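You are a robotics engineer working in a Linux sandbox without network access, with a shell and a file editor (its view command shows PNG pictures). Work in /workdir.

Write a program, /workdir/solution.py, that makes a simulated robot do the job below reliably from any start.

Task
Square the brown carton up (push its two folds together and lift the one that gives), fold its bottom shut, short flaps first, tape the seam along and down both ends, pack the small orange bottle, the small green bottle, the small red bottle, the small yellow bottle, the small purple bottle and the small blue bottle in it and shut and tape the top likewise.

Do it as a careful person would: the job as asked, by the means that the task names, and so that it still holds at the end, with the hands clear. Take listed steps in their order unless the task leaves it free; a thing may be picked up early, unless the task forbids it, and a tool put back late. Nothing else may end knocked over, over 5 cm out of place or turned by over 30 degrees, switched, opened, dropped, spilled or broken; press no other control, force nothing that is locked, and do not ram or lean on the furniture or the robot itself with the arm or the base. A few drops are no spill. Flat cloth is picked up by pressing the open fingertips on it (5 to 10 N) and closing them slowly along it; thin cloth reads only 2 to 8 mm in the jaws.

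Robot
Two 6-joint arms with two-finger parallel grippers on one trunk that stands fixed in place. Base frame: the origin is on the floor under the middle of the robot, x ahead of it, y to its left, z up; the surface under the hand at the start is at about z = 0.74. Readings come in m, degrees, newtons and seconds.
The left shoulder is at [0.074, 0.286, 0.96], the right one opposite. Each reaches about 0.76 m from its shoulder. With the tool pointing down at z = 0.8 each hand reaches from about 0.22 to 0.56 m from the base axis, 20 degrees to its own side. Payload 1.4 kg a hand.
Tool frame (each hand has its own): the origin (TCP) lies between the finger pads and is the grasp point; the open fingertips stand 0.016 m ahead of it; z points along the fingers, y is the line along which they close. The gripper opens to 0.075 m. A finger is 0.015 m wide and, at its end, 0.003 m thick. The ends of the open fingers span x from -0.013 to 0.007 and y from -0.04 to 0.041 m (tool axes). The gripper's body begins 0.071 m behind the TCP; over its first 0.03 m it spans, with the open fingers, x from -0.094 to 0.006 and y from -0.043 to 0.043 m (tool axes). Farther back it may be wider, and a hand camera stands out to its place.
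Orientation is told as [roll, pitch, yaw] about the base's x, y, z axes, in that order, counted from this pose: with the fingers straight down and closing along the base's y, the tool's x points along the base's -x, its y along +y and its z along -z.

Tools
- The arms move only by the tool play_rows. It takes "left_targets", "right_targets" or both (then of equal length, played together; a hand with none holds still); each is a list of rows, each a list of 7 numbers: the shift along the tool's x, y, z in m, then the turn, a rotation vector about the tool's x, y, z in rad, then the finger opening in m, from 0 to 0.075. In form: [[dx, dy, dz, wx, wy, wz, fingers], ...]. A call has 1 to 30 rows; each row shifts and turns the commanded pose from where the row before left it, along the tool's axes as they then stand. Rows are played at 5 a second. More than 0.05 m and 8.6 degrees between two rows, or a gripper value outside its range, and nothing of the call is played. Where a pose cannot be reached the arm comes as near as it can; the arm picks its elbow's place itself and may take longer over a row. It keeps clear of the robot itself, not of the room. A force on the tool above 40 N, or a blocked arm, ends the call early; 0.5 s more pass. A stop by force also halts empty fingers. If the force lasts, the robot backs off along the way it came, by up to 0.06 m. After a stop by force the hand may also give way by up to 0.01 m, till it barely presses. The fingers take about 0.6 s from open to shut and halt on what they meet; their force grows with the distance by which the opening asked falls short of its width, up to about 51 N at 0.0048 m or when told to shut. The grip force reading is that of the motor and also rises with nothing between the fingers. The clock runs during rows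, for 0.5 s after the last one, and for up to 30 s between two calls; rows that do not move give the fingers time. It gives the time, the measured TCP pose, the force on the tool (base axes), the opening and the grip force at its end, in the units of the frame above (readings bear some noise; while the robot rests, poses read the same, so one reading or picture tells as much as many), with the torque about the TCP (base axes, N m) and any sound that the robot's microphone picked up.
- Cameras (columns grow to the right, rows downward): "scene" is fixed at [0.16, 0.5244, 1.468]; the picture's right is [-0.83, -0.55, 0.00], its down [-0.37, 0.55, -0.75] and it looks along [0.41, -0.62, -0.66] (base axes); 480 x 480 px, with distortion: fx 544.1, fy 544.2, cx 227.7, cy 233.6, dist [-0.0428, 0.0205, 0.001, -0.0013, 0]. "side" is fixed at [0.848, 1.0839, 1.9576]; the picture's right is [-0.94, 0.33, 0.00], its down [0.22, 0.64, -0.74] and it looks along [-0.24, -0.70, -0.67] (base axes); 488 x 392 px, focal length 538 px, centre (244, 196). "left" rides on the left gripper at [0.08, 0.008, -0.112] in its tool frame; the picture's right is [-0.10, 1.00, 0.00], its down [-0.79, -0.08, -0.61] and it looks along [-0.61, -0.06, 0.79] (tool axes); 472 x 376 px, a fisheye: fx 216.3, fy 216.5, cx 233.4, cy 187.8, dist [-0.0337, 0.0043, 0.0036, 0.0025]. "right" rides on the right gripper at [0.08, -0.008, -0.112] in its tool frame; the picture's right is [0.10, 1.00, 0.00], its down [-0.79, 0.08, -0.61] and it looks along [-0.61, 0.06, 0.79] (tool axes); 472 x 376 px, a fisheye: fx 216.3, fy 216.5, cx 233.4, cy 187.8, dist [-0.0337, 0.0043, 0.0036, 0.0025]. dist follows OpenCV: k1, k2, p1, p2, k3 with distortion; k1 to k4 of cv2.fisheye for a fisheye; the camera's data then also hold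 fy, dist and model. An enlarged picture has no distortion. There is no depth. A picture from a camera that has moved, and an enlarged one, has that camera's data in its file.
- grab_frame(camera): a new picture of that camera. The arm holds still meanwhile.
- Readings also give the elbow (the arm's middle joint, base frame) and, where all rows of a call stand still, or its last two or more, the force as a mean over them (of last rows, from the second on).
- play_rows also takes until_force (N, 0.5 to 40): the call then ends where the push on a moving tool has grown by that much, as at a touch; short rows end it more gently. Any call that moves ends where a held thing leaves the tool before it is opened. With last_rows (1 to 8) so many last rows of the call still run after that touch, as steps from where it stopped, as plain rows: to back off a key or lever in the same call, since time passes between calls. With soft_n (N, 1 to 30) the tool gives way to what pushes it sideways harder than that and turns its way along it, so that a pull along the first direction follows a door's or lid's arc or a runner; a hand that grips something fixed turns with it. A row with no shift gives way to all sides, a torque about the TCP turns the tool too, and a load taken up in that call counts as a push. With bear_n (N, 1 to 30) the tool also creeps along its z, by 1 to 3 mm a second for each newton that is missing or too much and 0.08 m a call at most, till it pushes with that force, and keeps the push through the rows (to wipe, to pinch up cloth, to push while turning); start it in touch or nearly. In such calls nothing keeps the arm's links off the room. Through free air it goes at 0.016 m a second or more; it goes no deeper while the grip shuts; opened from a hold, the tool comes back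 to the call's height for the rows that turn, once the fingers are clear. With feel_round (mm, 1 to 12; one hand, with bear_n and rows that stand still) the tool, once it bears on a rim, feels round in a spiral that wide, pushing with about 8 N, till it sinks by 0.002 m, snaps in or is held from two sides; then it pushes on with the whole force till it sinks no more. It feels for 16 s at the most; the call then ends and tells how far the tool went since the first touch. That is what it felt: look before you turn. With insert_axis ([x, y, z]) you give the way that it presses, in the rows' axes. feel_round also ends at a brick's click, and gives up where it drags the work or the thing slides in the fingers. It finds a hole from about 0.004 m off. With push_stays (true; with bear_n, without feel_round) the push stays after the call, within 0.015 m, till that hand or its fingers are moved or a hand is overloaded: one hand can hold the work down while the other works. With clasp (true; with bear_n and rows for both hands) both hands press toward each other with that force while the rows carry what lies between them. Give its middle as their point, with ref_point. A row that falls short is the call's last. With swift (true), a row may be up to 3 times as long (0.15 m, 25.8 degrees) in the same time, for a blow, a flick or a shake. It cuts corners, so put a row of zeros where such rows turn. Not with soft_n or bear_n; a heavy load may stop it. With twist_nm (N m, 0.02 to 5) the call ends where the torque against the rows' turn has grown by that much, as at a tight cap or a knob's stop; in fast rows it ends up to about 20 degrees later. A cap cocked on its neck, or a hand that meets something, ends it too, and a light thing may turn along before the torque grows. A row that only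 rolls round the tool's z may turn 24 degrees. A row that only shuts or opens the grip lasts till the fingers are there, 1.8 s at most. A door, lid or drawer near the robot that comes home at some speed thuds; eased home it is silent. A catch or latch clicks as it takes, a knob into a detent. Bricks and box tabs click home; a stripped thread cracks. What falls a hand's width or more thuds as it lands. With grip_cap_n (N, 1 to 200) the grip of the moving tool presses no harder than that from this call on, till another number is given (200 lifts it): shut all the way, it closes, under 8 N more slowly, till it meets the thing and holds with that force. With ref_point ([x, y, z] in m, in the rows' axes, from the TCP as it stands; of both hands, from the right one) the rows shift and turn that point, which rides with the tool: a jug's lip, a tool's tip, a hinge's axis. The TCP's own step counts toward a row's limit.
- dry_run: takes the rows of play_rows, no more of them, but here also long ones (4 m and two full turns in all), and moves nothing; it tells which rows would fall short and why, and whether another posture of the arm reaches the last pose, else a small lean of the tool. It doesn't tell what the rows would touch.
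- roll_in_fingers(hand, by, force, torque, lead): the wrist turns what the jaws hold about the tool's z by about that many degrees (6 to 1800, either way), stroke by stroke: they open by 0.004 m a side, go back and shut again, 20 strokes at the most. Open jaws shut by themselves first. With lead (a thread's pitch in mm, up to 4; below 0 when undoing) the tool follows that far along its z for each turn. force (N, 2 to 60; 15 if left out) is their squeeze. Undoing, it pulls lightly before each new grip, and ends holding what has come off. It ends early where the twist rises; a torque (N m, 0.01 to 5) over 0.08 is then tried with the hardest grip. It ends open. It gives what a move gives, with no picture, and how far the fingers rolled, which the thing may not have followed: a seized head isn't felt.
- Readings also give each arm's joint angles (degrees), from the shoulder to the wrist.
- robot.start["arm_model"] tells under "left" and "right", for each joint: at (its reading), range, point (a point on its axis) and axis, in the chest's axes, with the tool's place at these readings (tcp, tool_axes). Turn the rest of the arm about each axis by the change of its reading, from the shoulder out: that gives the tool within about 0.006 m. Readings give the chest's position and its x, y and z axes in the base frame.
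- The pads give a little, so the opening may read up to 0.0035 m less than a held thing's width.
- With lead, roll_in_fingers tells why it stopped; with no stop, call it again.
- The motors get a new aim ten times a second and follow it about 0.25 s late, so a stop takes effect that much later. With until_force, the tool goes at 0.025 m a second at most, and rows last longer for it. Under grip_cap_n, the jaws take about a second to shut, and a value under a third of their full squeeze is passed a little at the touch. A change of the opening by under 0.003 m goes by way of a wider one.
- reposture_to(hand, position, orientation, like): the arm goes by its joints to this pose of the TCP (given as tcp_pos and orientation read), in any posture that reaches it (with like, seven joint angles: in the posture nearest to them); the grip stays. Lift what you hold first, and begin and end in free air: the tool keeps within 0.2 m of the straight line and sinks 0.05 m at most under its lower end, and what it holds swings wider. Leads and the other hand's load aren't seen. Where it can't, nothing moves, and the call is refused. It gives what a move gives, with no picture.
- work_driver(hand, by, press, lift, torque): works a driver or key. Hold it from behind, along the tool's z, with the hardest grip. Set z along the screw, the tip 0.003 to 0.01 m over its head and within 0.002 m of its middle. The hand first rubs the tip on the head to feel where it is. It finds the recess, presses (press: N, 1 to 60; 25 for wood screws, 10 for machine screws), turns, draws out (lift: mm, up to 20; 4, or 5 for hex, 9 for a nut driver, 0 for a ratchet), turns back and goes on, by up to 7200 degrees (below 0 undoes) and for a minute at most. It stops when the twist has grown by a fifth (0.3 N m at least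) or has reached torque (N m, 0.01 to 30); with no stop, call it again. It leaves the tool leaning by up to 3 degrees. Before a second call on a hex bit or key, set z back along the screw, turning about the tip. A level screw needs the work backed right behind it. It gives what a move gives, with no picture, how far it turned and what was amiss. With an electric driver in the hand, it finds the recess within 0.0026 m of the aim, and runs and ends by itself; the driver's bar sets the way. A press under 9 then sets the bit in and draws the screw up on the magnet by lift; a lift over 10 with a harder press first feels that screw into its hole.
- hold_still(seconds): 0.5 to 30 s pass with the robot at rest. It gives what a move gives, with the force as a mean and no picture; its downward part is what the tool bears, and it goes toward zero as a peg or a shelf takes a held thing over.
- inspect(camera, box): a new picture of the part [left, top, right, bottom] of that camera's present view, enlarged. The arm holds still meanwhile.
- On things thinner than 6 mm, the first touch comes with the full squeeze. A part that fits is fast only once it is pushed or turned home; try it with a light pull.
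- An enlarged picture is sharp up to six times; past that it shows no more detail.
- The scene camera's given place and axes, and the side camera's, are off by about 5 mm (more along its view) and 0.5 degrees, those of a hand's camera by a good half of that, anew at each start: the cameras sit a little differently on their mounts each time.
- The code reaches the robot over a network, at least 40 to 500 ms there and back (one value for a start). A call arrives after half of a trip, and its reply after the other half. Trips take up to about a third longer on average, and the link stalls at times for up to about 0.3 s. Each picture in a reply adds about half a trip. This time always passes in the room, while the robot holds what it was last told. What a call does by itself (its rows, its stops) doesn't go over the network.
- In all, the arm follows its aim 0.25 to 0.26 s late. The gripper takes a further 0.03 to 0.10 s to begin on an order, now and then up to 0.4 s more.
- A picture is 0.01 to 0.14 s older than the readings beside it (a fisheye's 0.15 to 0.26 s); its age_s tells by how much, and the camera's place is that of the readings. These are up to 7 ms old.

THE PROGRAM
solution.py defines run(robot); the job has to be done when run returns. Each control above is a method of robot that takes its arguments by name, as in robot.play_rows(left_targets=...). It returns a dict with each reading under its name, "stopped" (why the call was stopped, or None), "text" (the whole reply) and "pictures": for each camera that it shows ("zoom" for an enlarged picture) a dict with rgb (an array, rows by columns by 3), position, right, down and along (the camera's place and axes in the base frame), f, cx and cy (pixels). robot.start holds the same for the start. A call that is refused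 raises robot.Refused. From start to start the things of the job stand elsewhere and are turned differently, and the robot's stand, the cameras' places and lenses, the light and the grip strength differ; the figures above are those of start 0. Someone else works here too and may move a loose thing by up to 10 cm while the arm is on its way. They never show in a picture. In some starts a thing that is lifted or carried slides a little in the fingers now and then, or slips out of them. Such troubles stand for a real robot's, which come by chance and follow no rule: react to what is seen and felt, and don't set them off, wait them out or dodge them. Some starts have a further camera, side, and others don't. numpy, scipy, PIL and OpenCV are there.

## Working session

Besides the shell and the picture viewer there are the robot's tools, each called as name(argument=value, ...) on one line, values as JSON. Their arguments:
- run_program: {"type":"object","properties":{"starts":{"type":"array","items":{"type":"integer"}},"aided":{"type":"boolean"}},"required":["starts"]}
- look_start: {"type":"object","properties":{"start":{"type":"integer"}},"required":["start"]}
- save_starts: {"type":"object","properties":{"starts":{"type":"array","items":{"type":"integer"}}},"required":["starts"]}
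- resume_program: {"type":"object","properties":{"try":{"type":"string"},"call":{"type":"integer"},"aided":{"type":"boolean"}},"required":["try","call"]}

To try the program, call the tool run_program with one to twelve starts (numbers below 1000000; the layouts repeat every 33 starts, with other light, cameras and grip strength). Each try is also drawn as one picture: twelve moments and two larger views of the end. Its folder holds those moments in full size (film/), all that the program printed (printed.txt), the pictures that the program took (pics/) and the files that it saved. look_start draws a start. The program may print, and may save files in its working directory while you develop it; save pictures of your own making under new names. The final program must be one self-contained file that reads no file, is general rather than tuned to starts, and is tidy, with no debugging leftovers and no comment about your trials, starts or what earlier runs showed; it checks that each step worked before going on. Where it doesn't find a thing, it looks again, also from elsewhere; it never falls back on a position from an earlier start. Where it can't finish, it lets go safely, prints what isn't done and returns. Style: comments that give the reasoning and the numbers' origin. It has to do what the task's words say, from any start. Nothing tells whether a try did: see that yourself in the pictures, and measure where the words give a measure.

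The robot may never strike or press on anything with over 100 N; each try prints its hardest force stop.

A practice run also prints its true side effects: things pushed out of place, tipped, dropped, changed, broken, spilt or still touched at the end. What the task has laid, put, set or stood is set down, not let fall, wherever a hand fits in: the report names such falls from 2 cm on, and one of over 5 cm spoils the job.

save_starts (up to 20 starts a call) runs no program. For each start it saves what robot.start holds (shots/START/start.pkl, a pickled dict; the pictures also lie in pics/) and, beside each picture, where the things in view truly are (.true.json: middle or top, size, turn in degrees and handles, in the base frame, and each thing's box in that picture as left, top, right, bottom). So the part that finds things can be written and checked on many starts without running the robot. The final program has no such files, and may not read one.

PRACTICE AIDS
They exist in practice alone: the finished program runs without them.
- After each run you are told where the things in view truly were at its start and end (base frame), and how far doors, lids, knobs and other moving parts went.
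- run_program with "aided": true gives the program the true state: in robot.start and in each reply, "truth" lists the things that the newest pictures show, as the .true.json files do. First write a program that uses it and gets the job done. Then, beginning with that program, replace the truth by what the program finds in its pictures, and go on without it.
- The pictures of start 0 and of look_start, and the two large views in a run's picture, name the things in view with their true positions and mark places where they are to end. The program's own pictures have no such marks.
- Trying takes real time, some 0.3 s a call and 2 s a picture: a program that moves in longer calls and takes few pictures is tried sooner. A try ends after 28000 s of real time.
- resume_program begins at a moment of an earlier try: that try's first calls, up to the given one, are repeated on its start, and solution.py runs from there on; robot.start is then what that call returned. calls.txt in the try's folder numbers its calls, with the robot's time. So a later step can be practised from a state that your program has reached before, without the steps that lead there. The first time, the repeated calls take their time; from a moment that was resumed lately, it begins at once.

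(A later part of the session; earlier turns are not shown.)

```bash
cd /workdir/tools; cat mm; cat dev; cat final; (time ./mm 0 6) 2>&1 | tail -30
```

```text
#!/bin/bash
# mm a b : two mocks side by side (SKIP=1 jumps over the squaring)
cd /workdir/tools; for n in "$@"; do python3 mock.py $n > /tmp/m$n 2>&1 & done; wait; for n in "$@"; do cat /tmp/m$n; done
#!/bin/bash
# dev [STOP]: build the practice program
cd /workdir; sed -i "s/^STOP = .*/STOP = ${1:-99}/" src/devrun.py; tools/mk base.py see.py dbg.py job1.py job2.py devrun.py
#!/usr/bin/env python3
"""builds the finished solution.py"""
import re,subprocess
t=''.join(open('/workdir/src/'+f).read() for f in ('head.py','base.py','see.py','job1.py','job2.py','main.py'))
t=''.join(l for l in t.splitlines(True) if '# DBG' not in l)
for a in (' or MOCK','MOCK or ',' and not MOCK',' if not MOCK else S.edge'): t=t.replace(a,'')
t=re.sub(r'\n{4,}','\n\n\n',t); t=re.sub(r'([^\n])\n\ndef ',r'\1\n\n\ndef ',t)
assert not re.search('MOCK|TRUTH|DBG|robot\.n\b',t)
open('/workdir/solution.py','w').write(t); compile(t,'s','exec'); print(t.count('\n'),'lines',max(map(len,t.split('\n'))))
subprocess.run('python3 -m pyflakes /workdir/solution.py',shell=True)
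   noted [-53.  28.  -0.]
   stow [ 0.053 -0.028  0.   ] 36 [ -2.5 -10. ] 90 [0. 0.] 6
   noted [ 53. -28.  -0.]
   stow [0.053 0.028 0.   ] 12 [7.5 0. ] 0 [7.5 0. ] 1
   noted [53. 28. -0.]
   stow [-0.    -0.028  0.   ] 36 [-2.5  0. ] 90 [0. 0.] 11
   noted [  0. -28.  -0.]
   stow [-0.     0.024  0.   ] 12 [0.  2.5] 90 [0.  2.5] 8
   noted [ 0. 24. -0.]
   call 627 after fold 93 93 [-60.  36.]: arms, plate, things [ -1.  79. 143.]
   call 629 after fold 93 93 [-60.  36.]: arms, plate, things [ -4.  84. 174.]
   call 632 after held: arms, plate, things [ 6. 77. 52.]
   tilt 0
   tight travel left 7 [array([ 38.,  25., 101.,  77.]), array([30., 11., 31., 60.])] 5shut lifted
   call 642 after lifted: arms, plate, things [  29.   13. 1000.]
   slid [14.  16.  30.5] [-62.5 -39.5 -81.5]
   twist 648 19 5shut lifted
   twist 649 19 5shut roll [-95.   0. -60.]
   twist 651 19 5shut roll [-95.   0. -35.]
   call 654 after roll [-95.  -0.  -8.]: arms, plate, things [  2.  63. 200.]
   call 656 after roll [-95.  -0.  17.]: arms, plate, things [ -2.  85. 200.]
   call 658 after roll [-73.   0.  22.]: arms, plate, things [   0.   85. 1000.]
   call 660 after roll [-70.  -0.  22.]: arms, plate, things [ -3.  85. 200.]
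   heard 
0surv(22 13) 1squa(22 19) 1rais(8 26) 2shut(12 13) 3turn(9 18) 4pack(21 7) 5shut(5 9) 6retu(21 17)
mock 6 ok 1031 s 576 calls, cpu 101

real	1m42.129s
user	3m21.369s
sys	0m0.534s
```

```bash
cd /workdir; cat src/job2.py
```

```text
# The gun as balls, and the two grips on its handle. Only the second leaves the wrist room for the whole stroke.
GUN_BALLS = np.array([(*p, 0.031) for p in ROLL + ring(0.027, n=6)] + [(0.1, -0.025, 0, 0.028)] +
                     [(0.138, -0.045, z, 0.016) for z in (-0.014, 0.014)] + [(x, -0.018, 0, 0.017) for x in (-0.05, -0.08, -0.11, -0.14)])
CARRY_GRIP = at(vec(-0.052, -0.018, -0.018), rot(Y, -25) @ DOWN)
WORK_GRIP = at(vec(-0.047, -0.018, -0.018), rot(Z, 180) @ DOWN)
GUN_WEIGHT, ROLLER_ROUND = 4.3, 0.012


def gun_stand(S):
    """Where the gun lies ready: at the table's edge, turned so far that the wrist gets round to the working grip."""
    p = vec(max(S.edge + 0.035, 0.31), min(0.27, S.gun_home[1, 3] - 0.045), TABLE + GUN_HEIGHT)
    return at(p, rot(Z, bearing("left", p) + 72), level(WORK_GRIP[:3, 3]))


def take_gun(A, S, grip):
    """Lifts the gun by its handle. For the working grip it returns where the roll was in the hand before that."""
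    for _ in range(5):
        guess = S.gun
        A.travel("left", shifted(guess @ grip, 0.1 * Z), 0.06)
        S.gun = gun_in(S.view("left"))
        if S.gun is None:
            S.gun = guess
            find_gun(A, S)
        elif (gap(S.gun, guess) < vec(0.025, 12)).all():
            T = S.gun @ grip
            print("   gun", (S.gun[:3, 3] - TRUTH["blue tape gun"]["centre"]).round(3), round(yaw_of(S.gun) - TRUTH["blue tape gun"]["yaw"])) if not MOCK else 0  # DBG
            A.move("left", backed(T, 0.045), speed=0.08)
            A.settle("left")
            A.move("left", T, speed=0.06)
            A.settle("left")
            if 0.019 < A.fingers("left", 0) < 0.026 or MOCK:
                S.gun, S.gun_home, S.taken["left"] = None, S.gun if S.gun_home is None else S.gun_home, (S.gun, grip)
                A.carry("left", np.c_[apply(inv(grip), GUN_BALLS[:, :3]), GUN_BALLS[:, 3]], weight=GUN_WEIGHT, middle=apply(inv(grip), 0.02 * X))
                seat = roll_in(S.view("left"), A.read("left") @ inv(grip)) if grip is WORK_GRIP else None
                A.move("left", shifted(T, 0.03 * Z), speed=0.06)
                state(A, "lifted", ["left"])  # DBG
                return seat
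            A.fingers("left", 0.06)
    raise Trouble("the tape gun could not be gripped")


def put_gun(A, S, G, grip):
    A.point["left"] = TIP
    A.travel("left", shifted(G @ grip, 0.025 * Z))
    A.settle("left", 0.003)
    A.move("left", G @ grip, push=-GUN_WEIGHT * Z, speed=0.03)
    A.carry("left")
    A.push["left"] = NONE
    A.ease_off("left")
    A.fingers("left", 0.06)
    state(A, "put", ["left"])  # DBG
    S.gun = G
    A.move("left", [backed(G @ grip, 0.05), shifted(backed(G @ grip, 0.05), 0.05 * Z)], speed=0.08)
    find_gun(A, S)


def ready_gun(A, S):
    if S.gun_home is None or (gap(S.gun, gun_stand(S)) > vec(0.03, 10)).any():
        take_gun(A, S, CARRY_GRIP)
        put_gun(A, S, gun_stand(S), CARRY_GRIP)


def return_gun(A, S):
    take_gun(A, S, CARRY_GRIP)
    put_gun(A, S, S.gun_home, CARRY_GRIP)
    check((gap(S.gun, S.gun_home) < vec(0.025, 15)).all(), "the tape gun is not back in its place")
    rest(A, *HANDS)


def facing(flap, angle):
    return OUT[flap] * cosd(angle) + Z * sind(angle)


def flap_point(flap, angle, along, depth, off):
    """A point at off over a flap's outer face, seen from the rim."""
    hinge = LONG * OUT[flap] - CARD * Z + along * Y if flap < RIGHT else WIDE * OUT[flap] + along * X
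    return hinge + depth * facing(flap, angle + 90) + (CARD + off) * facing(flap, angle)


class Fold:
    """A fingertip's work on one flap. lean gives the tool's axes, seen from the rim, for each angle of the flap."""

    def __init__(self, S, hand, flap, along, depth, lean, finger=0.0):
        self.S, self.A, self.hand, self.other = S, S.arms, hand, HANDS[hand == "left"]
        self.flap, self.aim, self.spot, self.lean, self.finger = flap, vec(along, depth), vec(along, depth), lean, finger
        self.opening, self.rest = min(2 * abs(finger), OPEN), 0.0

    def corner(self, angle):
        return TIP + vec(-0.005 * np.tanh(4 * facing(self.flap, angle) @ self.lean(angle)[:, 0]), self.finger, 0)

    def place(self, angle, off=0.0):
        return self.S.rim @ at(flap_point(self.flap, angle, *self.spot, off), self.lean(angle), self.corner(angle))

    def force(self, angle, brace):
        moment = (SHORT_CREASE if self.flap < RIGHT else LONG_CREASE) * np.clip(0.3 + (angle - self.rest) / (20 + self.rest / 2), 0, 1)
        # A push that slants downward helps to keep the carton in its place. With no hand to brace it, it has to be nearly plumb.
        way = np.clip(angle + (15 if self.flap < RIGHT else 25), 0 if brace else 76, 90)
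        return -moment / max(self.spot[1], 0.028) / cosd(way - angle) * self.S.rim[:3, :3] @ facing(self.flap, way)

    def touching(self):
        """Where the fingertip is on the flap, and the flap's angle that follows from it."""
        p = apply(inv(self.S.rim) @ self.A.read(self.hand), self.corner(self.S.angles[self.flap])) - flap_point(self.flap, 0, 0, 0, -CARD)
        depth = np.hypot(p @ OUT[self.flap], p[2])
        return vec(p[1] if self.flap < RIGHT else p[0], depth), atan2d(-p @ OUT[self.flap], p[2]) + np.degrees(CARD / depth)

    def come(self, *cameras):
        self.spot = self.aim
        self.A.travel(self.hand, shifted(self.place(self.S.angles[self.flap], 0.028), 0.01 * Z), self.opening)
        self.S.look(self.hand, *cameras, shift=1, turn=4)

    def land(self, weight, brace):
        A, self.rest = self.A, self.S.angles[self.flap]
        A.move(self.hand, [self.place(self.rest, off) for off in (0.016, 0.006)], speed=0.06)
        A.settle(self.hand)
        state(A, "ready %d" % self.flap)  # DBG
        A.play({self.hand: A.path(self.hand, self.place(self.rest), push=self.force(self.rest, brace)),
                self.other: A.path(self.other, push=-weight * Z - brace * level(self.force(self.rest, brace)))})

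    def bend(self, least, end, weight=0.0, brace=0.0):
        """Bends the flap to end, or till it stalls past least. The other hand bears down with weight, and meets the share brace of the sideways push."""
        A, S, angle, stalls, lead, more = self.A, self.S, self.S.angles[self.flap], 0, 0.0, 1.0
        if not A.push[self.hand].any():
            self.land(weight, brace)
        # Under this load the wrists' play lets the flap stay up to 25 degrees behind the readings, so the hand looks after each part of the arc.
        for _ in range(8):
            angles = np.linspace(angle, min(angle + 28, end + 3), 7)[2:]
            pushes = [more * self.force(a - 30 * (more - 1), brace) for a in angles]
            A.play({self.hand: [(self.place(a - lead), self.opening, push) for a, push in zip(angles, pushes)],
                    self.other: [(A.goal[self.other], A.grip[self.other], -weight * Z - brace * level(push)) for push in pushes]})
            S.angles[self.flap] = np.clip(self.touching()[1], angle - 10, angle + 45)
            S.look(self.hand, shift=0.7, turn=3, angles=np.where(np.arange(5) == self.flap, 8, 2))
            spot, angle = self.touching()
            state(A, "fold %.0f %.0f %s" % (angles[-1], angle, (spot * 1000).round()))  # DBG
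            check(0.018 < spot[1] < FLAP + 0.004 and abs(angle - angles[-1]) < 45, "the fingertip has slid off its place on the flap")
            self.spot, S.angles[self.flap] = spot + np.clip(self.aim - spot, -0.003, 0.003), angle
            stalls, lead = stalls + 1 if angle < angles[0] else 0, max(lead + 0.7 * (angle - angles[-1]), 0)
            # A flap that lags gets a harder push, turned back toward its face so that the fingertip keeps its hold.
            more = np.clip(more + (angles[-1] - angle - 6) / 60, 1, 1.5)
            if angle > end - 4 or stalls >= (1 if angle > least else 3):
                break
        check(angle > least, "the flap does not go down")
        return abs(spot[1] - self.aim[1])

    def release(self):
        """Follows the flap up till it has sprung back, to a good half of its angle, and lifts off."""
        angle, push = self.S.angles[self.flap], self.A.push[self.hand]
        self.S.angles[self.flap] = 0.55 * angle
        self.A.play({self.hand: [(self.place(angle * (0.5 + s / 2)), self.opening, s * s * push) for s in np.linspace(0.9, 0, 9)]})
        self.A.move(self.hand, shifted(self.place(angle / 2, 0.012), 0.008 * Z), speed=0.06)

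    def shut(self, weight, brace):
        """Bends the flap flat with an open hand, whose other finger has to land on the opposite flap."""
        for _ in range(4):
            if self.bend(82, 92, weight, brace) < 0.008:
                return
            self.release()
            self.come()
        raise Trouble("the fingers do not come down on both flaps")


def from_left(lean):
    """The tool's axes, seen from the rim, when it leans to the left with its camera on that side."""
    return rot(X, lean) @ axes(-Z, x=-Y)


def spread(A, S, hand, flap):
    """Bends a long flap so far out that it springs back to upright."""
    def grip(angle):
        return S.rim @ at(flap_point(flap, angle, 0, 0.038, -CARD / 2), rot(X, SIDE[hand] * (8 - angle)) @ rot(Y, 35) @ axes(-Z, x=X))

    pinch(A, S, hand, lambda: grip(S.angles[flap]), 0.04)
    A.move(hand, [grip(angle) for angle in (0, -8, -16, -24)], push=-3 * Z, speed=0.03)
    A.move(hand, [grip(-14), grip(-5)], speed=0.03)
    S.angles[flap] = -5
    A.fingers(hand, 0.04)
    A.move(hand, backed(grip(-5), 0.05), speed=0.08)
    S.look("scene", hand, shift=1, turn=4)
    state(A, "spread")  # DBG
    rest(A, hand)


def fold_short(A, S):
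    """Folds the short flaps in, and leaves one finger of the left hand standing on each."""
    # A long flap that leans in by 5 degrees locks the upright short ones. After a failed try, a lesser lean is suspect too.
    for hand, flap in zip(HANDS, (LEFT, RIGHT)):
        if S.angles[flap] > 4.5 - 4 * S.failures and S.angles[[NEAR, FAR]].min() < 15:
            spread(A, S, hand, flap)
    far = Fold(S, "left", FAR, -0.012, 0.043, lambda a: rot(Y, 8 - a / 11) @ from_left(32), 0.0375)
    near = Fold(S, "right", NEAR, 0.026, 0.031, lambda a: rot(Z, 160) @ tool(54 - a / 25, a / 30 - 22, 108), -0.0385)
    # An upright flap takes ten times the force that slides the carton, so the left hand holds the far end meanwhile.
    anchored = S.angles[FAR] < 25
    if anchored:
        pinch(A, S, "left", lambda: S.rim @ at(flap_point(FAR, S.angles[FAR], 0.008, 0.02, -CARD / 2), far.lean(0)), 0.06)
    near.come("scene")
    near.bend(78, 92, 0, float(anchored))
    if anchored:
        A.fingers("left", OPEN)
        A.move("left", far.place(S.angles[FAR], 0.018), speed=0.08)
        S.look("left", shift=0.7, turn=4)
    else:
        far.come()
    far.shut(5, 0.8)
    back = S.rim[:3, 0]
    A.both(None, [shifted(A.goal["right"], d) for d in (0.01 * Z + 0.008 * back, 0.035 * Z + 0.066 * back)], (-7 * Z, NONE))


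def right_fold(S):
    """A fingertip grips only within 38 degrees of a face's normal, so it comes upright as its flap goes down."""
    def lean(a):
        return rot(Z, 160) @ tool(8 - a / 20, np.interp(a, (0, 50, 88), (-54, -50, -27)), np.interp(a, (50, 88), (-40, 7)))

    return Fold(S, "right", RIGHT, 0.013, 0.045, lean)


def cover(A, S, right):
    """Bends the right long flap so far over the short ones that it keeps them down, and takes the left hand out from under it."""
    # Short flaps that stand above the rim wedge the long one; fingers that are deeper than 0.015 m are in its way.
    for _ in range(4):
        S.angles[[NEAR, FAR]] = 97
        S.look("left", shift=0.7, turn=3, angles=(2, 6, 6, 2, 2))
        high = A.tip("left")[2] - S.rim[2, 3] + 0.006
        state(A, "sunk %.0f" % (high * 1000), ["left"])  # DBG
        if abs(high) < 0.004:
            break
        A.move("left", shifted(A.goal["left"], -np.clip(1.3 * high, -0.006, 0.006) * Z), push=-7 * Z, speed=0.01)
    right.come()
    right.bend(33, 48, 7, 0.9)
    A.both(None, right.place(S.angles[RIGHT]), (-6 * Z, 0.8 * right.force(48, 0)))
    A.move("left", backed(A.goal["left"], 0.09), speed=0.08)


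def straddle(S):
    """Brings the open right hand over the far end of the seam."""
    both = Fold(S, "right", RIGHT, -0.06, 0.036, lambda a: rot(Z, 238) @ rot(Y, -34) @ DOWN, -0.037)
    both.come()
    return both


def fold_long(A, S, right):
    """Folds the long flaps flat, and leaves one finger of the right hand standing on each."""
    right.bend(68, 90)
    A.move("right", push=-12 * Z)
    S.angles[[NEAR, FAR, RIGHT]] = 90
    state(A, "right down")  # DBG
    left = Fold(S, "left", LEFT, 0.044, 0.042, lambda a: rot(Y, a / 4) @ from_left(np.interp(a, (20, 90), (55, 29))) @ rot(Z, 25))
    left.come()
    left.bend(68, 90, 12, 0.8)
    S.angles[LEFT] = 90
    # The right hand lets its flap rise and takes it down again with open fingers, so that the second one lands on the left flap.
    A.move("right", push=-5 * Z)
    right.release()
    straddle(S).bend(68, 90, 8, 0.6)
    A.both(None, None, (-3 * Z, -13 * Z))
    A.move("left", shifted(A.goal["left"], 0.04 * Z), speed=0.04)
    state(A, "held")  # DBG
    # The right hand's camera looks along the top, so a flap that has sprung up would stand out against the room.
    cam, edge = S.view("right"), np.array([flap_point(LEFT, 55, along, 0.05, 0) for along in np.linspace(-0.07, 0.07, 29)])
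    check(MOCK or sample(cam["card"], project(cam, apply(S.rim, edge))[None]).mean() < 0.45, "the left flap does not stay down under the right hand")
    S.angles[1:5] = 90


def roll_tape(A, S, seat, offset):
    """Rolls one strip up the near end, along the seam and down the far end. Returns False, with the flaps still held, if it could not begin."""
    seam, grip = S.rim @ pose(-offset * Y, rot(Z, 180)), WORK_GRIP
    ahead, end, top = seam[:3, 0].copy(), LONG + CARD + ROLLER_ROUND, CARD + ROLLER_ROUND

    def gun(s, z, lean):
        # Where the arm hardly reaches, the gun may run 8 degrees askew and lean 6 less. Under 42 degrees its blade would scrape the far end.
        ways = [rot(Z, 8 * k) @ rot(Y, lean - 6 * k) @ np.column_stack([-Z, -X, Y]) for k in np.linspace(0, float(lean > 45), 7)]
        # Low on the near end the tilt yields to the wrist, which needs 13 degrees before its limit to press and to bear the gun.
        for aside in np.arange(tilt * np.interp(lean, (-24, -10, 5), (1, 0.6, 0)), -7, -1):
            T = max((seam @ at(vec(s, 0, z), rot(X, -aside) @ R, ROLLER) @ grip for R in ways), key=lambda T: min(ik("left", T)[2], 30))
            if ik("left", T)[3] > -75.5:
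                break
        return T

    def roller():
        return apply(inv(seam), A.tip("left"))

    def give_up():
        # A stub of tape has to be parted while the right hand still holds the carton.
        A.both([shifted(A.goal["left"], d * seam[:3, 1] - 0.015 * ahead - A.miss("left")) for d in (0, 0.13)], None, (NONE, -13 * Z), speed=0.04)
< truncated lines 285-348 >
... * ahead - 7 * Z, -14 * Z)
    A.trim["left"] = NONE
    roll((end, -0.017, 53), -ahead, ahead / 2 - 14 * Z, ahead)
    for z, down in ((-0.018, 1.5), (-0.045, 2), (-0.064, 2)):
        before, pressed = A.heard, ((end, z, 53), -6 * ahead - down * Z, 3 * ahead - 14 * Z, ahead)
        roll(*pressed)
        # Tape is laid only within 0.012 m of the seam, and the readings may be off by as much. So a silent roller seeks to both sides.
        for aside in (0.01, -0.02, 0.01):
            if A.heard == before and z > -0.05 and not MOCK:
                seam[:] = shifted(seam, aside * seam[:3, 1])
                roll((end + 0.004, z + 0.003, 53), NONE, -14 * Z)
                roll(*pressed)
    # Drawn 0.1 m away from the wall with the gun tipped back, the tape parts at the blade.
    for off, lean in ((0.02, 45), (0.04, 35), (0.065, 25), (0.09, 20), (0.11, 15), (0.13, 5)):
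        if off < 0.12 or not A.heard.endswith("snap"):
            roll((end + off, -0.08 - off / 10, lean), NONE, -14 * Z, speed=0.03)
    A.ease_off("right")
    A.move("right", backed(A.goal["right"], 0.05), speed=0.06)
    return True


def taped(S, cam, xs, zs):
    """The share of the seam's points at xs and zs that tape covers. It has the card's hue, but 1.4 to 3 times its colour."""
    colour = sample(cam["colour"], project(cam, apply(S.rim, grid(xs, 0, zs)[:, None] + grid(0, (-0.042, -0.007, 0.007, 0.042), 0))))
    print("   taped", np.median(colour[:, ::3]).round(2), (colour[:, 1:3].min(1) / np.median(colour[:, ::3])).round(1))  # DBG
    return (colour[:, 1:3].min(1) > 1.2 * np.median(colour[:, ::3])).mean()


def seam_taped(S):
    return taped(S, S.view("scene"), np.linspace(-0.07, 0.07, 8), CARD)


def tape(A, S):
    # The wrist gives way under the gun, which takes the roller 0.004 m to the left. If the tape does not hold there, it is tried to both sides.
    for offset in (-0.004, -0.004, -0.012, 0.004):
        seat = take_gun(A, S, WORK_GRIP)
        S.look("scene", "right", shift=0.7, turn=4, angles=(1, 0, 0, 3, 3))
        rolled = roll_tape(A, S, seat, offset)
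        if rolled:
            rest(A, "right")
        put_gun(A, S, gun_stand(S), WORK_GRIP)
        if rolled:
            print("   heard", A.heard.replace("rip", "r").replace("snap", "S"))  # DBG
            return
    raise Trouble("the tape does not take hold")


def is_taped(A, S):
    """Looks whether tape runs along the whole seam, and 0.05 m down both ends."""
    rest(A, *HANDS)
    S.look("scene", "right", shift=1, turn=4, angles=(1, 0, 0, 3, 3))
    if MOCK: return True  # DBG
    if seam_taped(S) < 0.8:
        return False
    for hand in HANDS:
        peer(A, hand, apply(S.rim, vec(-SIDE[hand] * LONG, 0, -0.03)), -SIDE[hand] * S.rim[:3, 0])
    cams = S.look(*HANDS, shift=0.7, turn=3, angles=(1, 0, 0, 0, 0))
    for hand in HANDS: taped(S, cams[hand], -SIDE[hand] * (LONG + CARD), np.arange(-0.04, -0.081, -0.005))  # DBG
    return min(taped(S, cams[hand], -SIDE[hand] * (LONG + CARD), np.linspace(-0.008, -0.052, 9)) for hand in HANDS) > 0.8


def clasp(A, S, depth, roll=0.0, squeeze=4.5):
    """Takes the carton between the hands at depth under its rim, rolls it about that line, and brings it to the work place.

    The two fingertips of the open left hand turn it; the shut right hand is the bearing on the other side.
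    """
    def middle():
        return pose(apply(S.rim, -depth * Z), axes(Z, y=-S.rim[:3, 1]))

    def hands(M, s, off=0.0):
        wall, lean = (WIDE + CARD + off) * Y, roll * (s - 0.5) / 5 - 24 - back * (1 - s)
        return (M @ at(wall + off * Z, rot(Y, roll * (s - 0.5)) @ rot(X, -54) @ axes(-Z, x=Y), TIP - 0.005 * X),
                M @ at(off * Z - wall, rot(Z, swing * (1 - s)) @ rot(Y, lean) @ rot(X, 48) @ axes(-Z, x=Y), TIP + 0.005 * X))

    for _ in range(3):
        guess = middle()
        # Where the carton stands far off or askew, the right wrist has to lean back and swing round.
        for back, swing, _ in sorted(grid((0, 15, 30), range(-36, 37, 12), 0), key=np.linalg.norm):
            leeway = min(margin(hand, T) for off in (0, 0.03) for hand, T in zip(HANDS, hands(guess, 0, off)))
            if leeway > 8:
                break
        check(leeway > 0, "the carton stands out of reach")
        for hand, T, opening in zip(HANDS, hands(guess, 0, 0.03), (OPEN, 0)):
            A.travel(hand, T, opening)
        S.look(*CAMERAS, angles=(1, 2, 2, 2, 2))
        if gap(middle(), guess)[0] < 0.025:
            break
    start, end = middle(), work_place(S) @ pose(NONE, rot(Z, 180))
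    A.both(*(shifted(T, -0.01 * Z) for T in hands(start, 0, 0.01)), speed=0.06)
    for hand in HANDS:
        A.settle(hand, 0.003)
    A.both(*hands(start, 0), np.outer((-1, 1), squeeze * start[:3, 1]), speed=0.02)
    state(A, "clasped")  # DBG
    grip, paths, S.maybe = inv(start) @ S.rim, {hand: [] for hand in HANDS}, [(S.rim, S.angles)]
    for s, lift in [(0, 0.004), (0, 0.008)] + [(s, 0.012) for s in np.linspace(0, 1, 21)] + [(1, 0.006), (1, 0), (1, -0.004)]:
        M = blend(start, shifted(end, start[2, 3] * Z), s)
        S.rim = M @ pose(NONE, rot(Y, roll * s)) @ grip
        S.seat()
        for hand, T in zip(HANDS, hands(shifted(middle(), lift * bool(roll) * Z), s)):
            paths[hand].append((T, A.grip[hand], -SIDE[hand] * squeeze * M[:3, 1]))
    for part in (slice(0, 9), slice(9, 16), slice(16, 23), slice(23, None)):
        A.follow({hand: path[part] for hand, path in paths.items()}, *HANDS, normal=end[:3, 1])
    state(A, "rolled")  # DBG
    A.ease_off(*HANDS)
    A.both(*hands(middle(), 1, 0.03), speed=0.05)
    S.look(*CAMERAS, angles=(1, 2, 2, 2, 2))


def astray(S):
    """The stroke with the tape gun leaves the arms only 0.02 m and 6 degrees of latitude."""
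    return S.rim[2, 2] > 0.5 and (gap(S.rim, shifted(work_place(S), S.rim[2, 3] * Z)) > vec(0.022, 6)).any()


def arrange(A, S):
    """Before each stage: the bottles have to be out of the way, and the carton where both hands reach round it."""
    rest(A, *HANDS)
    S.look("scene", "right", angles=(1, 3, 3, 3, 3))
    for name in ("scene", "right") if S.bottles else ():
        spot_bottles(S, S.view(name))
    make_room(A, S)
    for _ in range(2):
        if astray(S):
            # Till its bottom is taped, the carton folds up again under more than 4 N.
            clasp(A, S, 0.05, squeeze=4.5 if S.angles[5] > 45 else 2.5)


def shut(A, S):
    """Folds the upper end shut, short flaps first, and tapes it."""
    ready_gun(A, S)
    arrange(A, S)
    right = right_fold(S)
    if S.angles[RIGHT] > 35 and seam_taped(S) > 0.4:
        if is_taped(A, S):
            return
        # A strip that has come out too short holds the flaps down for the next one.
        rest(A, *HANDS)
        S.angles[1:5] = 90
        straddle(S).land(0, 0)
        A.move("right", push=-13 * Z)
    else:
        # Without tape no long flap stays below 55 degrees.
        S.angles[[RIGHT, LEFT]] = S.angles[[RIGHT, LEFT]].clip(max=55)
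        if S.angles[RIGHT] < 35:
            fold_short(A, S)
            cover(A, S, right)
        else:
            right.come()
        fold_long(A, S, right)
    tape(A, S)
    check(is_taped(A, S), "the strip of tape is broken or too short")


def turn_over(A, S):
    """Stands the carton on its taped end, by two quarter turns: that is as far as the left wrist rolls."""
    if S.angles[5] < 45:
        S.rim, S.angles = S.rim @ pose(-HIGH * Z, rot(Y, 180)), np.r_[180 - S.angles[0], np.zeros(4), np.full(4, 90)]
    arrange(A, S)
    for _ in range(4):
        if S.rim[2, 2] < 0.5:
            clasp(A, S, 0.056 if S.rim[2, 2] < -0.5 else 0.045, -90)
    check(S.rim[2, 2] > 0.5, "the carton does not turn over")


def next_slot(S):
    """Where the next bottle's foot goes, seen from the rim: first the corners, 6 mm from the walls, then the gaps between them."""
    if len(S.packed) < 4:
        return grid((-0.053, 0.053), (-0.028, 0.028), 0)[len(S.packed)]
    spots = grid(np.arange(-0.02, 0.021, 0.002), -0.028 if len(S.packed) == 4 else np.arange(0.018, 0.032, 0.002), 0)
    gaps = np.c_[np.linalg.norm(spots[:, None] - list(S.packed.values()), axis=2) - ROUND, WIDE - spots[:, 1]]
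    return spots[np.exp(-gaps / 0.002).sum(1).argmin()]


def standing(S, hold, foot, tilt, yaw):
    """The tool's pose that has the held bottle over a point of the carton's floor, tilted about the rim's x and y."""
    R = rot(X, tilt[0]) @ rot(Y, tilt[1]) @ rot(Z, yaw - yaw_of(hold))
    return S.rim @ pose(foot + (CARD - HIGH + ROUND * sind(np.hypot(*tilt))) * Z, R) @ hold


def roomiest(S, hold, foot, yaws=(0, 20, -20, 45, 70, 90)):
    """The room that the hand has at best with the bottle on foot, and the tilt and yaw that give it. A bottle topples from 25 degrees on."""
    balls, walls = np.array(gripper("right", 0.04)), S.solids()
    # A flap's edge does not get in between the hand's parts, so the gaps between the balls are filled.
    filled = np.unique((balls[:-3, None] + balls[:-3]).reshape(-1, 4) / 2, axis=0)
    balls = np.vstack([filled, balls[-3:], (*apply(inv(hold), 0.07 * Z), 0.013)])
    others = [(S.rim @ pose(p + (CARD - HIGH + TALL / 2) * Z), vec(0.015, 0.015, TALL / 2)) for p in S.packed.values()]

    def merit(tilt, yaw):
        T = shifted(standing(S, hold, foot, tilt, yaw), 0.004 * Z)
        hull = apply(T, balls[:, :3]), balls[:, 3]
        least = min(room(hull, walls[::3] + walls[1::3]), room(hull, others) + 0.004, margin("right", shifted(T, 0.06 * Z)) / 1000, 0.014)
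        return least - 0.0003 * np.hypot(*tilt)

    tilts = [t for t in grid(np.arange(-10, 11, 2.5), np.arange(-10, 11, 2.5), 0)[:, :2] if np.hypot(*t) < 11.3]
    return max(((merit(tilt, yaw), tilt, yaw) for tilt in tilts for yaw in yaws), key=lambda c: c[0])


def stow(A, S, colour):
    """Stands a bottle in the carton. The hand only fits near the middle, so the bottle leans that way till it is let go."""
    foot = next_slot(S)
    entry = foot * vec(0.3, 0.75 if len(S.packed) < 5 else 1, 0)
    holds = {lean: at((TALL - CAP_TALL / 2) * Z, tool(lean, 0, 0), CAP_GRIP) for lean in (12, 20, 28, 36)}
    hold = take_bottle(A, S, colour, {lean: roomiest(S, H, foot)[0] + 0.004 for lean, H in holds.items()})
    _, tilt, yaw = roomiest(S, hold, foot)
    first = roomiest(S, hold, entry, [yaw])[1]
    print("   stow", foot, round(atan2d(np.hypot(*hold[:2, 2]), -hold[2, 2])), tilt, yaw, first, round(_ * 1000))  # DBG

    def over(height):
        # High over the flaps the arm reaches only with the bottle leaning toward it.
        ways = [standing(S, hold, entry + height * Z, first * (height < 0.1) + lean * vec(-0.5, 0.87), yaw) for lean in range(0, 28, 3)]
        return max(ways, key=lambda T: min(margin("right", T), 8))

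    A.travel("right", over(0.2))
    S.look("scene", "right", shift=1, turn=4, angles=(1, 2, 2, 2, 2))
    A.move("right", [over(0.2), over(0.16), over(0.125)], speed=0.08)
    try:
        S.look("right", shift=0.5, turn=2, angles=(0, 1, 1, 1, 1))
        A.move("right", over(0.12), speed=0.05)
        A.settle("right")
        for height in (0.07, 0.014):
            A.follow({"right": A.path("right", over(height), speed=0.05)}, "right")
            state(A, "in", ["right"])  # DBG
            check(A.miss("right")[2] > -0.014, "the bottle does not go in")
        S.look("right", shift=0.4, turn=2, angles=(0, 1, 1, 1, 1))
        for height in (0.009, 0.006):
            A.follow({"right": A.path("right", standing(S, hold, foot + height * Z, tilt, yaw), speed=0.04)}, "right")
            state(A, "in", ["right"])  # DBG
        set_bottle(A, standing(S, hold, foot, tilt, yaw), 2 * ROUND + 0.005, 0.014)
    except Trouble:
        # A bottle that leaves the fingers between the walls is in the carton all the same.
        if 0.024 < A.width("right") < 0.04:
            A.trim["right"] = NONE
            A.move("right", [over(height) for height in (0.07, 0.12, 0.16, 0.2)], speed=0.06)
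            raise
        A.carry("right")
    S.packed[colour] = level(apply(inv(S.rim) @ A.read("right") @ inv(hold), NONE))
    A.move("right", [shifted(A.goal["right"], 0.025 * Z), over(0.11)], speed=0.06)
    S.look("scene", "right", shift=1, turn=4, angles=(1, 2, 2, 2, 2))
    stowed(S); print("   noted", (S.packed[colour] * 1000).round())  # DBG


def pack(A, S):
    arrange(A, S)
    for colour in HUES:
        if colour not in S.packed:
            stow(A, S, colour)


def worked(step, A, *more):
    try:
        step(A, *more)
    except Exception as trouble:
        if not isinstance(trouble, (Trouble, A.robot.Refused)): import traceback; print("CRASH", traceback.format_exc())  # DBG
        print("Trouble: %s." % trouble)
        troubled(A)  # DBG
        return False
    return True


def withdraw(A, hand):
    if 0.001 < A.width(hand) < 0.045:
        A.fingers(hand, 0.045)
    A.move(hand, shifted(backed(A.goal[hand], 0.03), 0.01 * Z), speed=0.06)


def let_go(A, S):
    """Frees the hands after a failed step. What they still carry goes back to where it was taken from."""
    worked(Arms.ease_off, A, *HANDS)
    empty = [hand for hand in HANDS if not len(A.held[hand]) or A.width(hand) < 0.015]
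    for hand in empty:
        A.carry(hand)
        worked(withdraw, A, hand)
    for hand, put in zip(HANDS, (put_gun, stand_bottle)):
        if hand not in empty:
            worked(put, A, S, *S.taken[hand])
    for hand in HANDS:
        if not len(A.held[hand]):
            worked(rest, A, hand)


def take_stock(A, S):
    """Looks how things stand after a failed step."""
    check(not any(len(A.held[hand]) for hand in HANDS), "a hand is not free")
    if not S.bottles and not S.packed:
        return
    # Let go, a folded flap springs back by nearly half, unless tape or a long flap keeps it down.
    held = S.angles
    sprung = np.r_[held[0], np.where(held[1:5] > 16, 0.62 * held[1:5] - 8, held[1:5]), held[5:]]
    guesses = [np.where(np.isin(np.arange(9), kept), held, sprung) for kept in ((), (NEAR, FAR), (NEAR, FAR, RIGHT), (NEAR, FAR, RIGHT, LEFT))]
    S.angles, S.maybe = guesses[int(held[RIGHT] > 55)], S.maybe + [(S.rim, angles) for angles in np.unique(guesses, axis=0)]
    doubt = (2, 0, 0, 18, 0) if lies_flat(S) else np.r_[8, 6 + sprung[1:5].clip(0, 40) / 4]
    worked(lambda A: S.look("scene", shift=3, turn=12, angles=doubt), A)
    for hand in HANDS:
        overlook(A, S, hand, 0.2 * SIDE[hand])
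    S.look(*CAMERAS, shift=2, turn=8, angles=doubt)
    find_gun(A, S)
    find_bottles(A, S)


STEPS = [("find the things", survey), ("square the carton up", square_up), ("shut and tape the bottom", shut), ("turn the carton over", turn_over),
         ("pack the bottles", pack), ("shut and tape the top", shut), ("put the tape gun back", return_gun)]


def achieved(step, A, S):
    for S.failures in range(7):
        if (not S.failures or worked(take_stock, A, S)) and worked(step, A, S):
            return True
        let_go(A, S)
    return False
```

```bash
cd /workdir; cp -r src src_065; cd tools; ./dev; head -c 300 /tmp/m0 | head -5; grep -h "mock\|Trouble\|CRASH" /tmp/m0 /tmp/m6
```

```text
   anchored left 3 [0. 0.] None
   anchored right 7 [0. 0.] None
   call 58 after down: arms, plate, things [ 5. 79. 29.]
   call 92 after arc: arms, plate, things [ 7. 58. 72.]
   call 255 after fold 93 93 [-60.  36.]: arms, plate, things [  6.  84. 125.]
mock 0 ok 1056 s 583 calls, cpu 102
mock 6 ok 1031 s 576 calls, cpu 101
```

run_program(starts=[2023,2025,2035,2054,2060,2061,2064,2067,2070,2073,2076,2077], aided=true)

```text
start 2023: the program ran to its end; ended at 795 s after 485 calls; force stops 0; side effects: none; picture: runs/065_start2023/film.png
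truly, at the start (base frame, m): small orange bottle middle [0.378, -0.214, 0.793], turned 158.0 degrees; brown carton inside top [0.492, 0.063, 0.798], turned -130.0 degrees; small green bottle middle [0.381, -0.367, 0.793], turned 158.0 degrees; small red bottle middle [0.292, -0.386, 0.793], turned 53.0 degrees; small yellow bottle middle [0.564, -0.264, 0.793], turned 179.0 degrees; small purple bottle middle [0.453, -0.334, 0.793], turned -114.0 degrees; small blue bottle middle [0.578, -0.334, 0.793], turned -149.0 degrees; brown carton back bottom flap middle [0.396, 0.0, 0.749], turned to 0.0 degrees (shut 90.0, open 0.0); brown carton back wall middle [0.466, -0.058, 0.749], turned to 178.0 degrees (shut 90.0, open 0.0); brown carton front bottom flap middle [0.466, 0.084, 0.742], turned to 0.0 degrees (shut 90.0, open 0.0); brown carton left bottom flap middle [0.485, 0.101, 0.748], turned to 0.0 degrees (shut 90.0, open 0.0); brown carton back top flap middle [0.536, -0.116, 0.749], turned to 0.0 degrees (shut 90.0, open 0.0); brown carton left wall middle [0.552, 0.046, 0.748], turned to 2.0 degrees (shut 90.0, open 0.0); brown carton front top flap middle [0.606, -0.031, 0.742], turned to 0.0 degrees (shut 90.0, open 0.0); blue tape gun middle [0.479, 0.251, 0.769], turned 4.0 degrees; brown carton left top flap middle [0.619, -0.01, 0.748], turned to 0.0 degrees (shut 90.0, open 0.0)
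truly, at the end (base frame, m): brown carton middle [0.35, 0.046, 0.858], turned -129.0 degrees; small orange bottle middle [0.366, -0.283, 0.793], turned 146.0 degrees; brown carton inside top [0.394, 0.011, 0.915], turned -129.0 degrees; small green bottle middle [0.381, -0.367, 0.793], turned 158.0 degrees; small red bottle middle [0.292, -0.386, 0.793], turned 53.0 degrees; small yellow bottle middle [0.564, -0.264, 0.793], turned 179.0 degrees; small purple bottle middle [0.453, -0.334, 0.793], turned -114.0 degrees; small blue bottle middle [0.564, -0.349, 0.793], turned -105.0 degrees; brown carton right bottom flap middle [0.339, -0.056, 0.945], turned to -1.5 degrees (shut 90.0, open 0.0); folded blue t-shirt middle [0.395, 0.515, 0.771], turned -179.0 degrees; brown carton right wall middle [0.34, -0.056, 0.858], turned to 86.0 degrees (shut 90.0, open 0.0); folded white t-shirt middle [0.401, 0.51, 0.75], turned 179.0 degrees; brown carton back bottom flap middle [0.436, -0.032, 0.949], turned to -6.4 degrees (shut 90.0, open 0.0); brown carton right top flap middle [0.331, -0.067, 0.775], turned to -30.7 degrees (shut 90.0, open 0.0); brown carton back wall middle [0.434, -0.031, 0.858], turned to 94.0 degrees (shut 90.0, open 0.0); brown carton front bottom flap middle [0.35, 0.047, 0.948], turned to 0.9 degrees (shut 90.0, open 0.0)
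truly, parts that move: brown carton back bottom flap turns from 90 (shut) to 0 (open) degrees: 0 at the start, -119 to 15.8 on the way, -6.4 at the end; brown carton back wall turns from 90 (shut) to 0 (open) degrees: 178 at the start, 45 to 178 on the way, 94 at the end; brown carton front bottom flap turns from 90 (shut) to 0 (open) degrees: 0 at the start, -0.3 to 4.9 on the way, 0.9 at the end; brown carton left bottom flap turns from 90 (shut) to 0 (open) degrees: 0 at the start, 0 to 0.1 on the way, -0 at the end; brown carton back top flap turns from 90 (shut) to 0 (open) degrees: 0 at the start, -0.4 to 1.3 on the way, 0.9 at the end; brown carton left wall turns from 90 (shut) to 0 (open) degrees: 2 at the start, 2 to 135 on the way, 86 at the end; brown carton front top flap turns from 90 (shut) to 0 (open) degrees: 0 at the start, 0 to 11.9 on the way, 11.2 at the end; brown carton left top flap turns from 90 (shut) to 0 (open) degrees: 0 at the start, 0 to 0 on the way, 0 at the end

start 2025: the program ran to its end; ended at 1383 s after 854 calls; force stops 0; side effects: none; picture: runs/065_start2025/film.png
truly, at the start (base frame, m): brown carton middle [0.403, 0.099, 0.742], turned -119.0 degrees; small orange bottle middle [0.445, -0.36, 0.793], turned -21.0 degrees; brown carton inside top [0.354, 0.126, 0.798], turned -119.0 degrees; small green bottle middle [0.513, -0.149, 0.793], turned 44.0 degrees; small red bottle middle [0.261, -0.19, 0.793], turned -33.0 degrees; small yellow bottle middle [0.376, -0.194, 0.793], turned -130.0 degrees; small purple bottle middle [0.25, -0.272, 0.793], turned 164.0 degrees; small blue bottle middle [0.486, -0.245, 0.793], turned -25.0 degrees; brown carton back bottom flap middle [0.271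, 0.046, 0.749], turned to 0.0 degrees (shut 90.0, open 0.0); brown carton right bottom flap middle [0.262, 0.023, 0.744], turned to -0.0 degrees (shut 90.0, open 0.0); brown carton back wall middle [0.351, 0.003, 0.749], turned to 178.0 degrees (shut 90.0, open 0.0); brown carton right wall middle [0.338, -0.019, 0.744], turned to 2.0 degrees (shut 90.0, open 0.0); brown carton front bottom flap middle [0.324, 0.143, 0.742], turned to 0.0 degrees (shut 90.0, open 0.0); brown carton left bottom flap middle [0.339, 0.163, 0.748], turned to 0.0 degrees (shut 90.0, open 0.0); brown carton back top flap middle [0.43, -0.041, 0.749], turned to 0.0 degrees (shut 90.0, open 0.0); brown carton left wall middle [0.416, 0.121, 0.748], turned to 2.0 degrees (shut 90.0, open 0.0)
truly, at the end (base frame, m): brown carton middle [0.397, 0.074, 0.804], turned 19.0 degrees; small orange bottle middle [0.45, 0.068, 0.801], turned 97.0 degrees; brown carton inside top [0.415, 0.02, 0.748], turned 19.0 degrees; small green bottle middle [0.467, 0.028, 0.801], turned 134.0 degrees; small red bottle middle [0.351, 0.031, 0.801], turned -7.0 degrees; small yellow bottle middle [0.372, -0.017, 0.801], turned -43.0 degrees; small purple bottle middle [0.401, 0.046, 0.797], turned -146.0 degrees; small blue bottle middle [0.425, -0.003, 0.797], turned 77.0 degrees; folded blue t-shirt middle [0.345, 0.615, 0.771], turned -179.0 degrees; folded white t-shirt middle [0.351, 0.61, 0.75], turned 179.0 degrees; brown carton left top flap middle [0.365, 0.003, 0.863], turned to 90.0 degrees (shut 90.0, open 0.0); brown carton back top flap middle [0.425, -0.007, 0.867], turned to 90.4 degrees (shut 90.0, open 0.0); brown carton left wall middle [0.338, -0.007, 0.804], turned to 89.5 degrees (shut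 90.0, open 0.0); brown carton back wall middle [0.434, -0.034, 0.804], turned to 90.5 degrees (shut 90.0, open 0.0); blue tape gun middle [0.39, 0.306, 0.769], turned 4.0 degrees
truly, parts that move: brown carton back bottom flap turns from 90 (shut) to 0 (open) degrees: 0 at the start, -118.3 to 90.4 on the way, 90 at the end; brown carton right bottom flap turns from 90 (shut) to 0 (open) degrees: -0 at the start, -0 to 100.3 on the way, 89.6 at the end; brown carton back wall turns from 90 (shut) to 0 (open) degrees: 178 at the start, 45 to 178 on the way, 90.5 at the end; brown carton right wall turns from 90 (shut) to 0 (open) degrees: 2 at the start, 2 to 135 on the way, 89.5 at the end; brown carton front bottom flap turns from 90 (shut) to 0 (open) degrees: 0 at the start, -1.5 to 90.4 on the way, 90 at the end; brown carton left bottom flap turns from 90 (shut) to 0 (open) degrees: 0 at the start, 0 to 96.2 on the way, 89.6 at the end; brown carton back top flap turns from 90 (shut) to 0 (open) degrees: 0 at the start, -1.3 to 90.4 on the way, 90.4 at the end; brown carton left wall turns from 90 (shut) to 0 (open) degrees: 2 at the start, 2 to 135 on the way, 89.5 at the end

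start 2035: the program ran to its end; ended at 1390 s after 876 calls; force stops 0; side effects: none; picture: runs/065_start2035/film.png
truly, at the start (base frame, m): brown carton middle [0.332, 0.123, 0.742], turned -118.0 degrees; small orange bottle middle [0.533, -0.07, 0.793], turned -129.0 degrees; brown carton inside top [0.282, 0.15, 0.798], turned -118.0 degrees; small green bottle middle [0.238, -0.151, 0.793], turned 178.0 degrees; small red bottle middle [0.458, -0.169, 0.793], turned 2.0 degrees; small yellow bottle middle [0.347, -0.119, 0.793], turned -121.0 degrees; small purple bottle middle [0.406, -0.326, 0.793], turned -154.0 degrees; small blue bottle middle [0.388, -0.215, 0.793], turned -49.0 degrees; brown carton back wall middle [0.279, 0.027, 0.749], turned to 178.0 degrees (shut 90.0, open 0.0); brown carton right wall middle [0.267, 0.004, 0.744], turned to 2.0 degrees (shut 90.0, open 0.0); brown carton back bottom flap middle [0.199, 0.07, 0.749], turned to 0.0 degrees (shut 90.0, open 0.0); brown carton right bottom flap middle [0.191, 0.046, 0.744], turned to -0.0 degrees (shut 90.0, open 0.0); brown carton back top flap middle [0.359, -0.017, 0.749], turned to 0.0 degrees (shut 90.0, open 0.0); brown carton left wall middle [0.344, 0.145, 0.748], turned to 2.0 degrees (shut 90.0, open 0.0); brown carton front bottom flap middle [0.252, 0.167, 0.742], turned to 0.0 degrees (shut 90.0, open 0.0); brown carton left bottom flap middle [0.267, 0.187, 0.748], turned to 0.0 degrees (shut 90.0, open 0.0)
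truly, at the end (base frame, m): brown carton middle [0.404, 0.076, 0.804], turned 28.0 degrees; small orange bottle middle [0.461, 0.077, 0.801], turned -47.0 degrees; brown carton inside top [0.43, 0.025, 0.748], turned 28.0 degrees; small green bottle middle [0.487, 0.026, 0.801], turned -141.0 degrees; small yellow bottle middle [0.395, -0.024, 0.801], turned -120.0 degrees; small purple bottle middle [0.414, 0.05, 0.798], turned -33.0 degrees; small blue bottle middle [0.437, 0.004, 0.797], turned 54.0 degrees; folded blue t-shirt middle [0.345, 0.665, 0.771], turned -179.0 degrees; folded white t-shirt middle [0.351, 0.66, 0.75], turned 179.0 degrees; blue tape gun middle [0.413, 0.382, 0.769], turned 2.0 degrees; brown carton left top flap middle [0.384, 0.001, 0.863], turned to 89.8 degrees (shut 90.0, open 0.0); brown carton left wall middle [0.359, -0.012, 0.804], turned to 88.6 degrees (shut 90.0, open 0.0); brown carton back top flap middle [0.446, 0.001, 0.867], turned to 90.2 degrees (shut 90.0, open 0.0); brown carton back wall middle [0.459, -0.024, 0.804], turned to 91.4 degrees (shut 90.0, open 0.0)
truly, parts that move: brown carton back wall turns from 90 (shut) to 0 (open) degrees: 178 at the start, 45 to 178 on the way, 91.4 at the end; brown carton right wall turns from 90 (shut) to 0 (open) degrees: 2 at the start, 2 to 135 on the way, 88.6 at the end; brown carton back bottom flap turns from 90 (shut) to 0 (open) degrees: 0 at the start, -118.5 to 90.4 on the way, 89.9 at the end; brown carton right bottom flap turns from 90 (shut) to 0 (open) degrees: -0 at the start, -0.7 to 107.9 on the way, 89.6 at the end; brown carton back top flap turns from 90 (shut) to 0 (open) degrees: 0 at the start, -1 to 90.4 on the way, 90.2 at the end; brown carton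 left wall turns from 90 (shut) to 0 (open) degrees: 2 at the start, 2 to 135 on the way, 88.6 at the end; brown carton front bottom flap turns from 90 (shut) to 0 (open) degrees: 0 at the start, -3.2 to 90.4 on the way, 90 at the end; brown carton left bottom flap turns from 90 (shut) to 0 (open) degrees: 0 at the start, 0 to 99.6 on the way, 89.6 at the end

start 2054: the program ran to its end; ended at 1569 s after 808 calls; force stops 0; side effects: none; picture: runs/065_start2054/film.png
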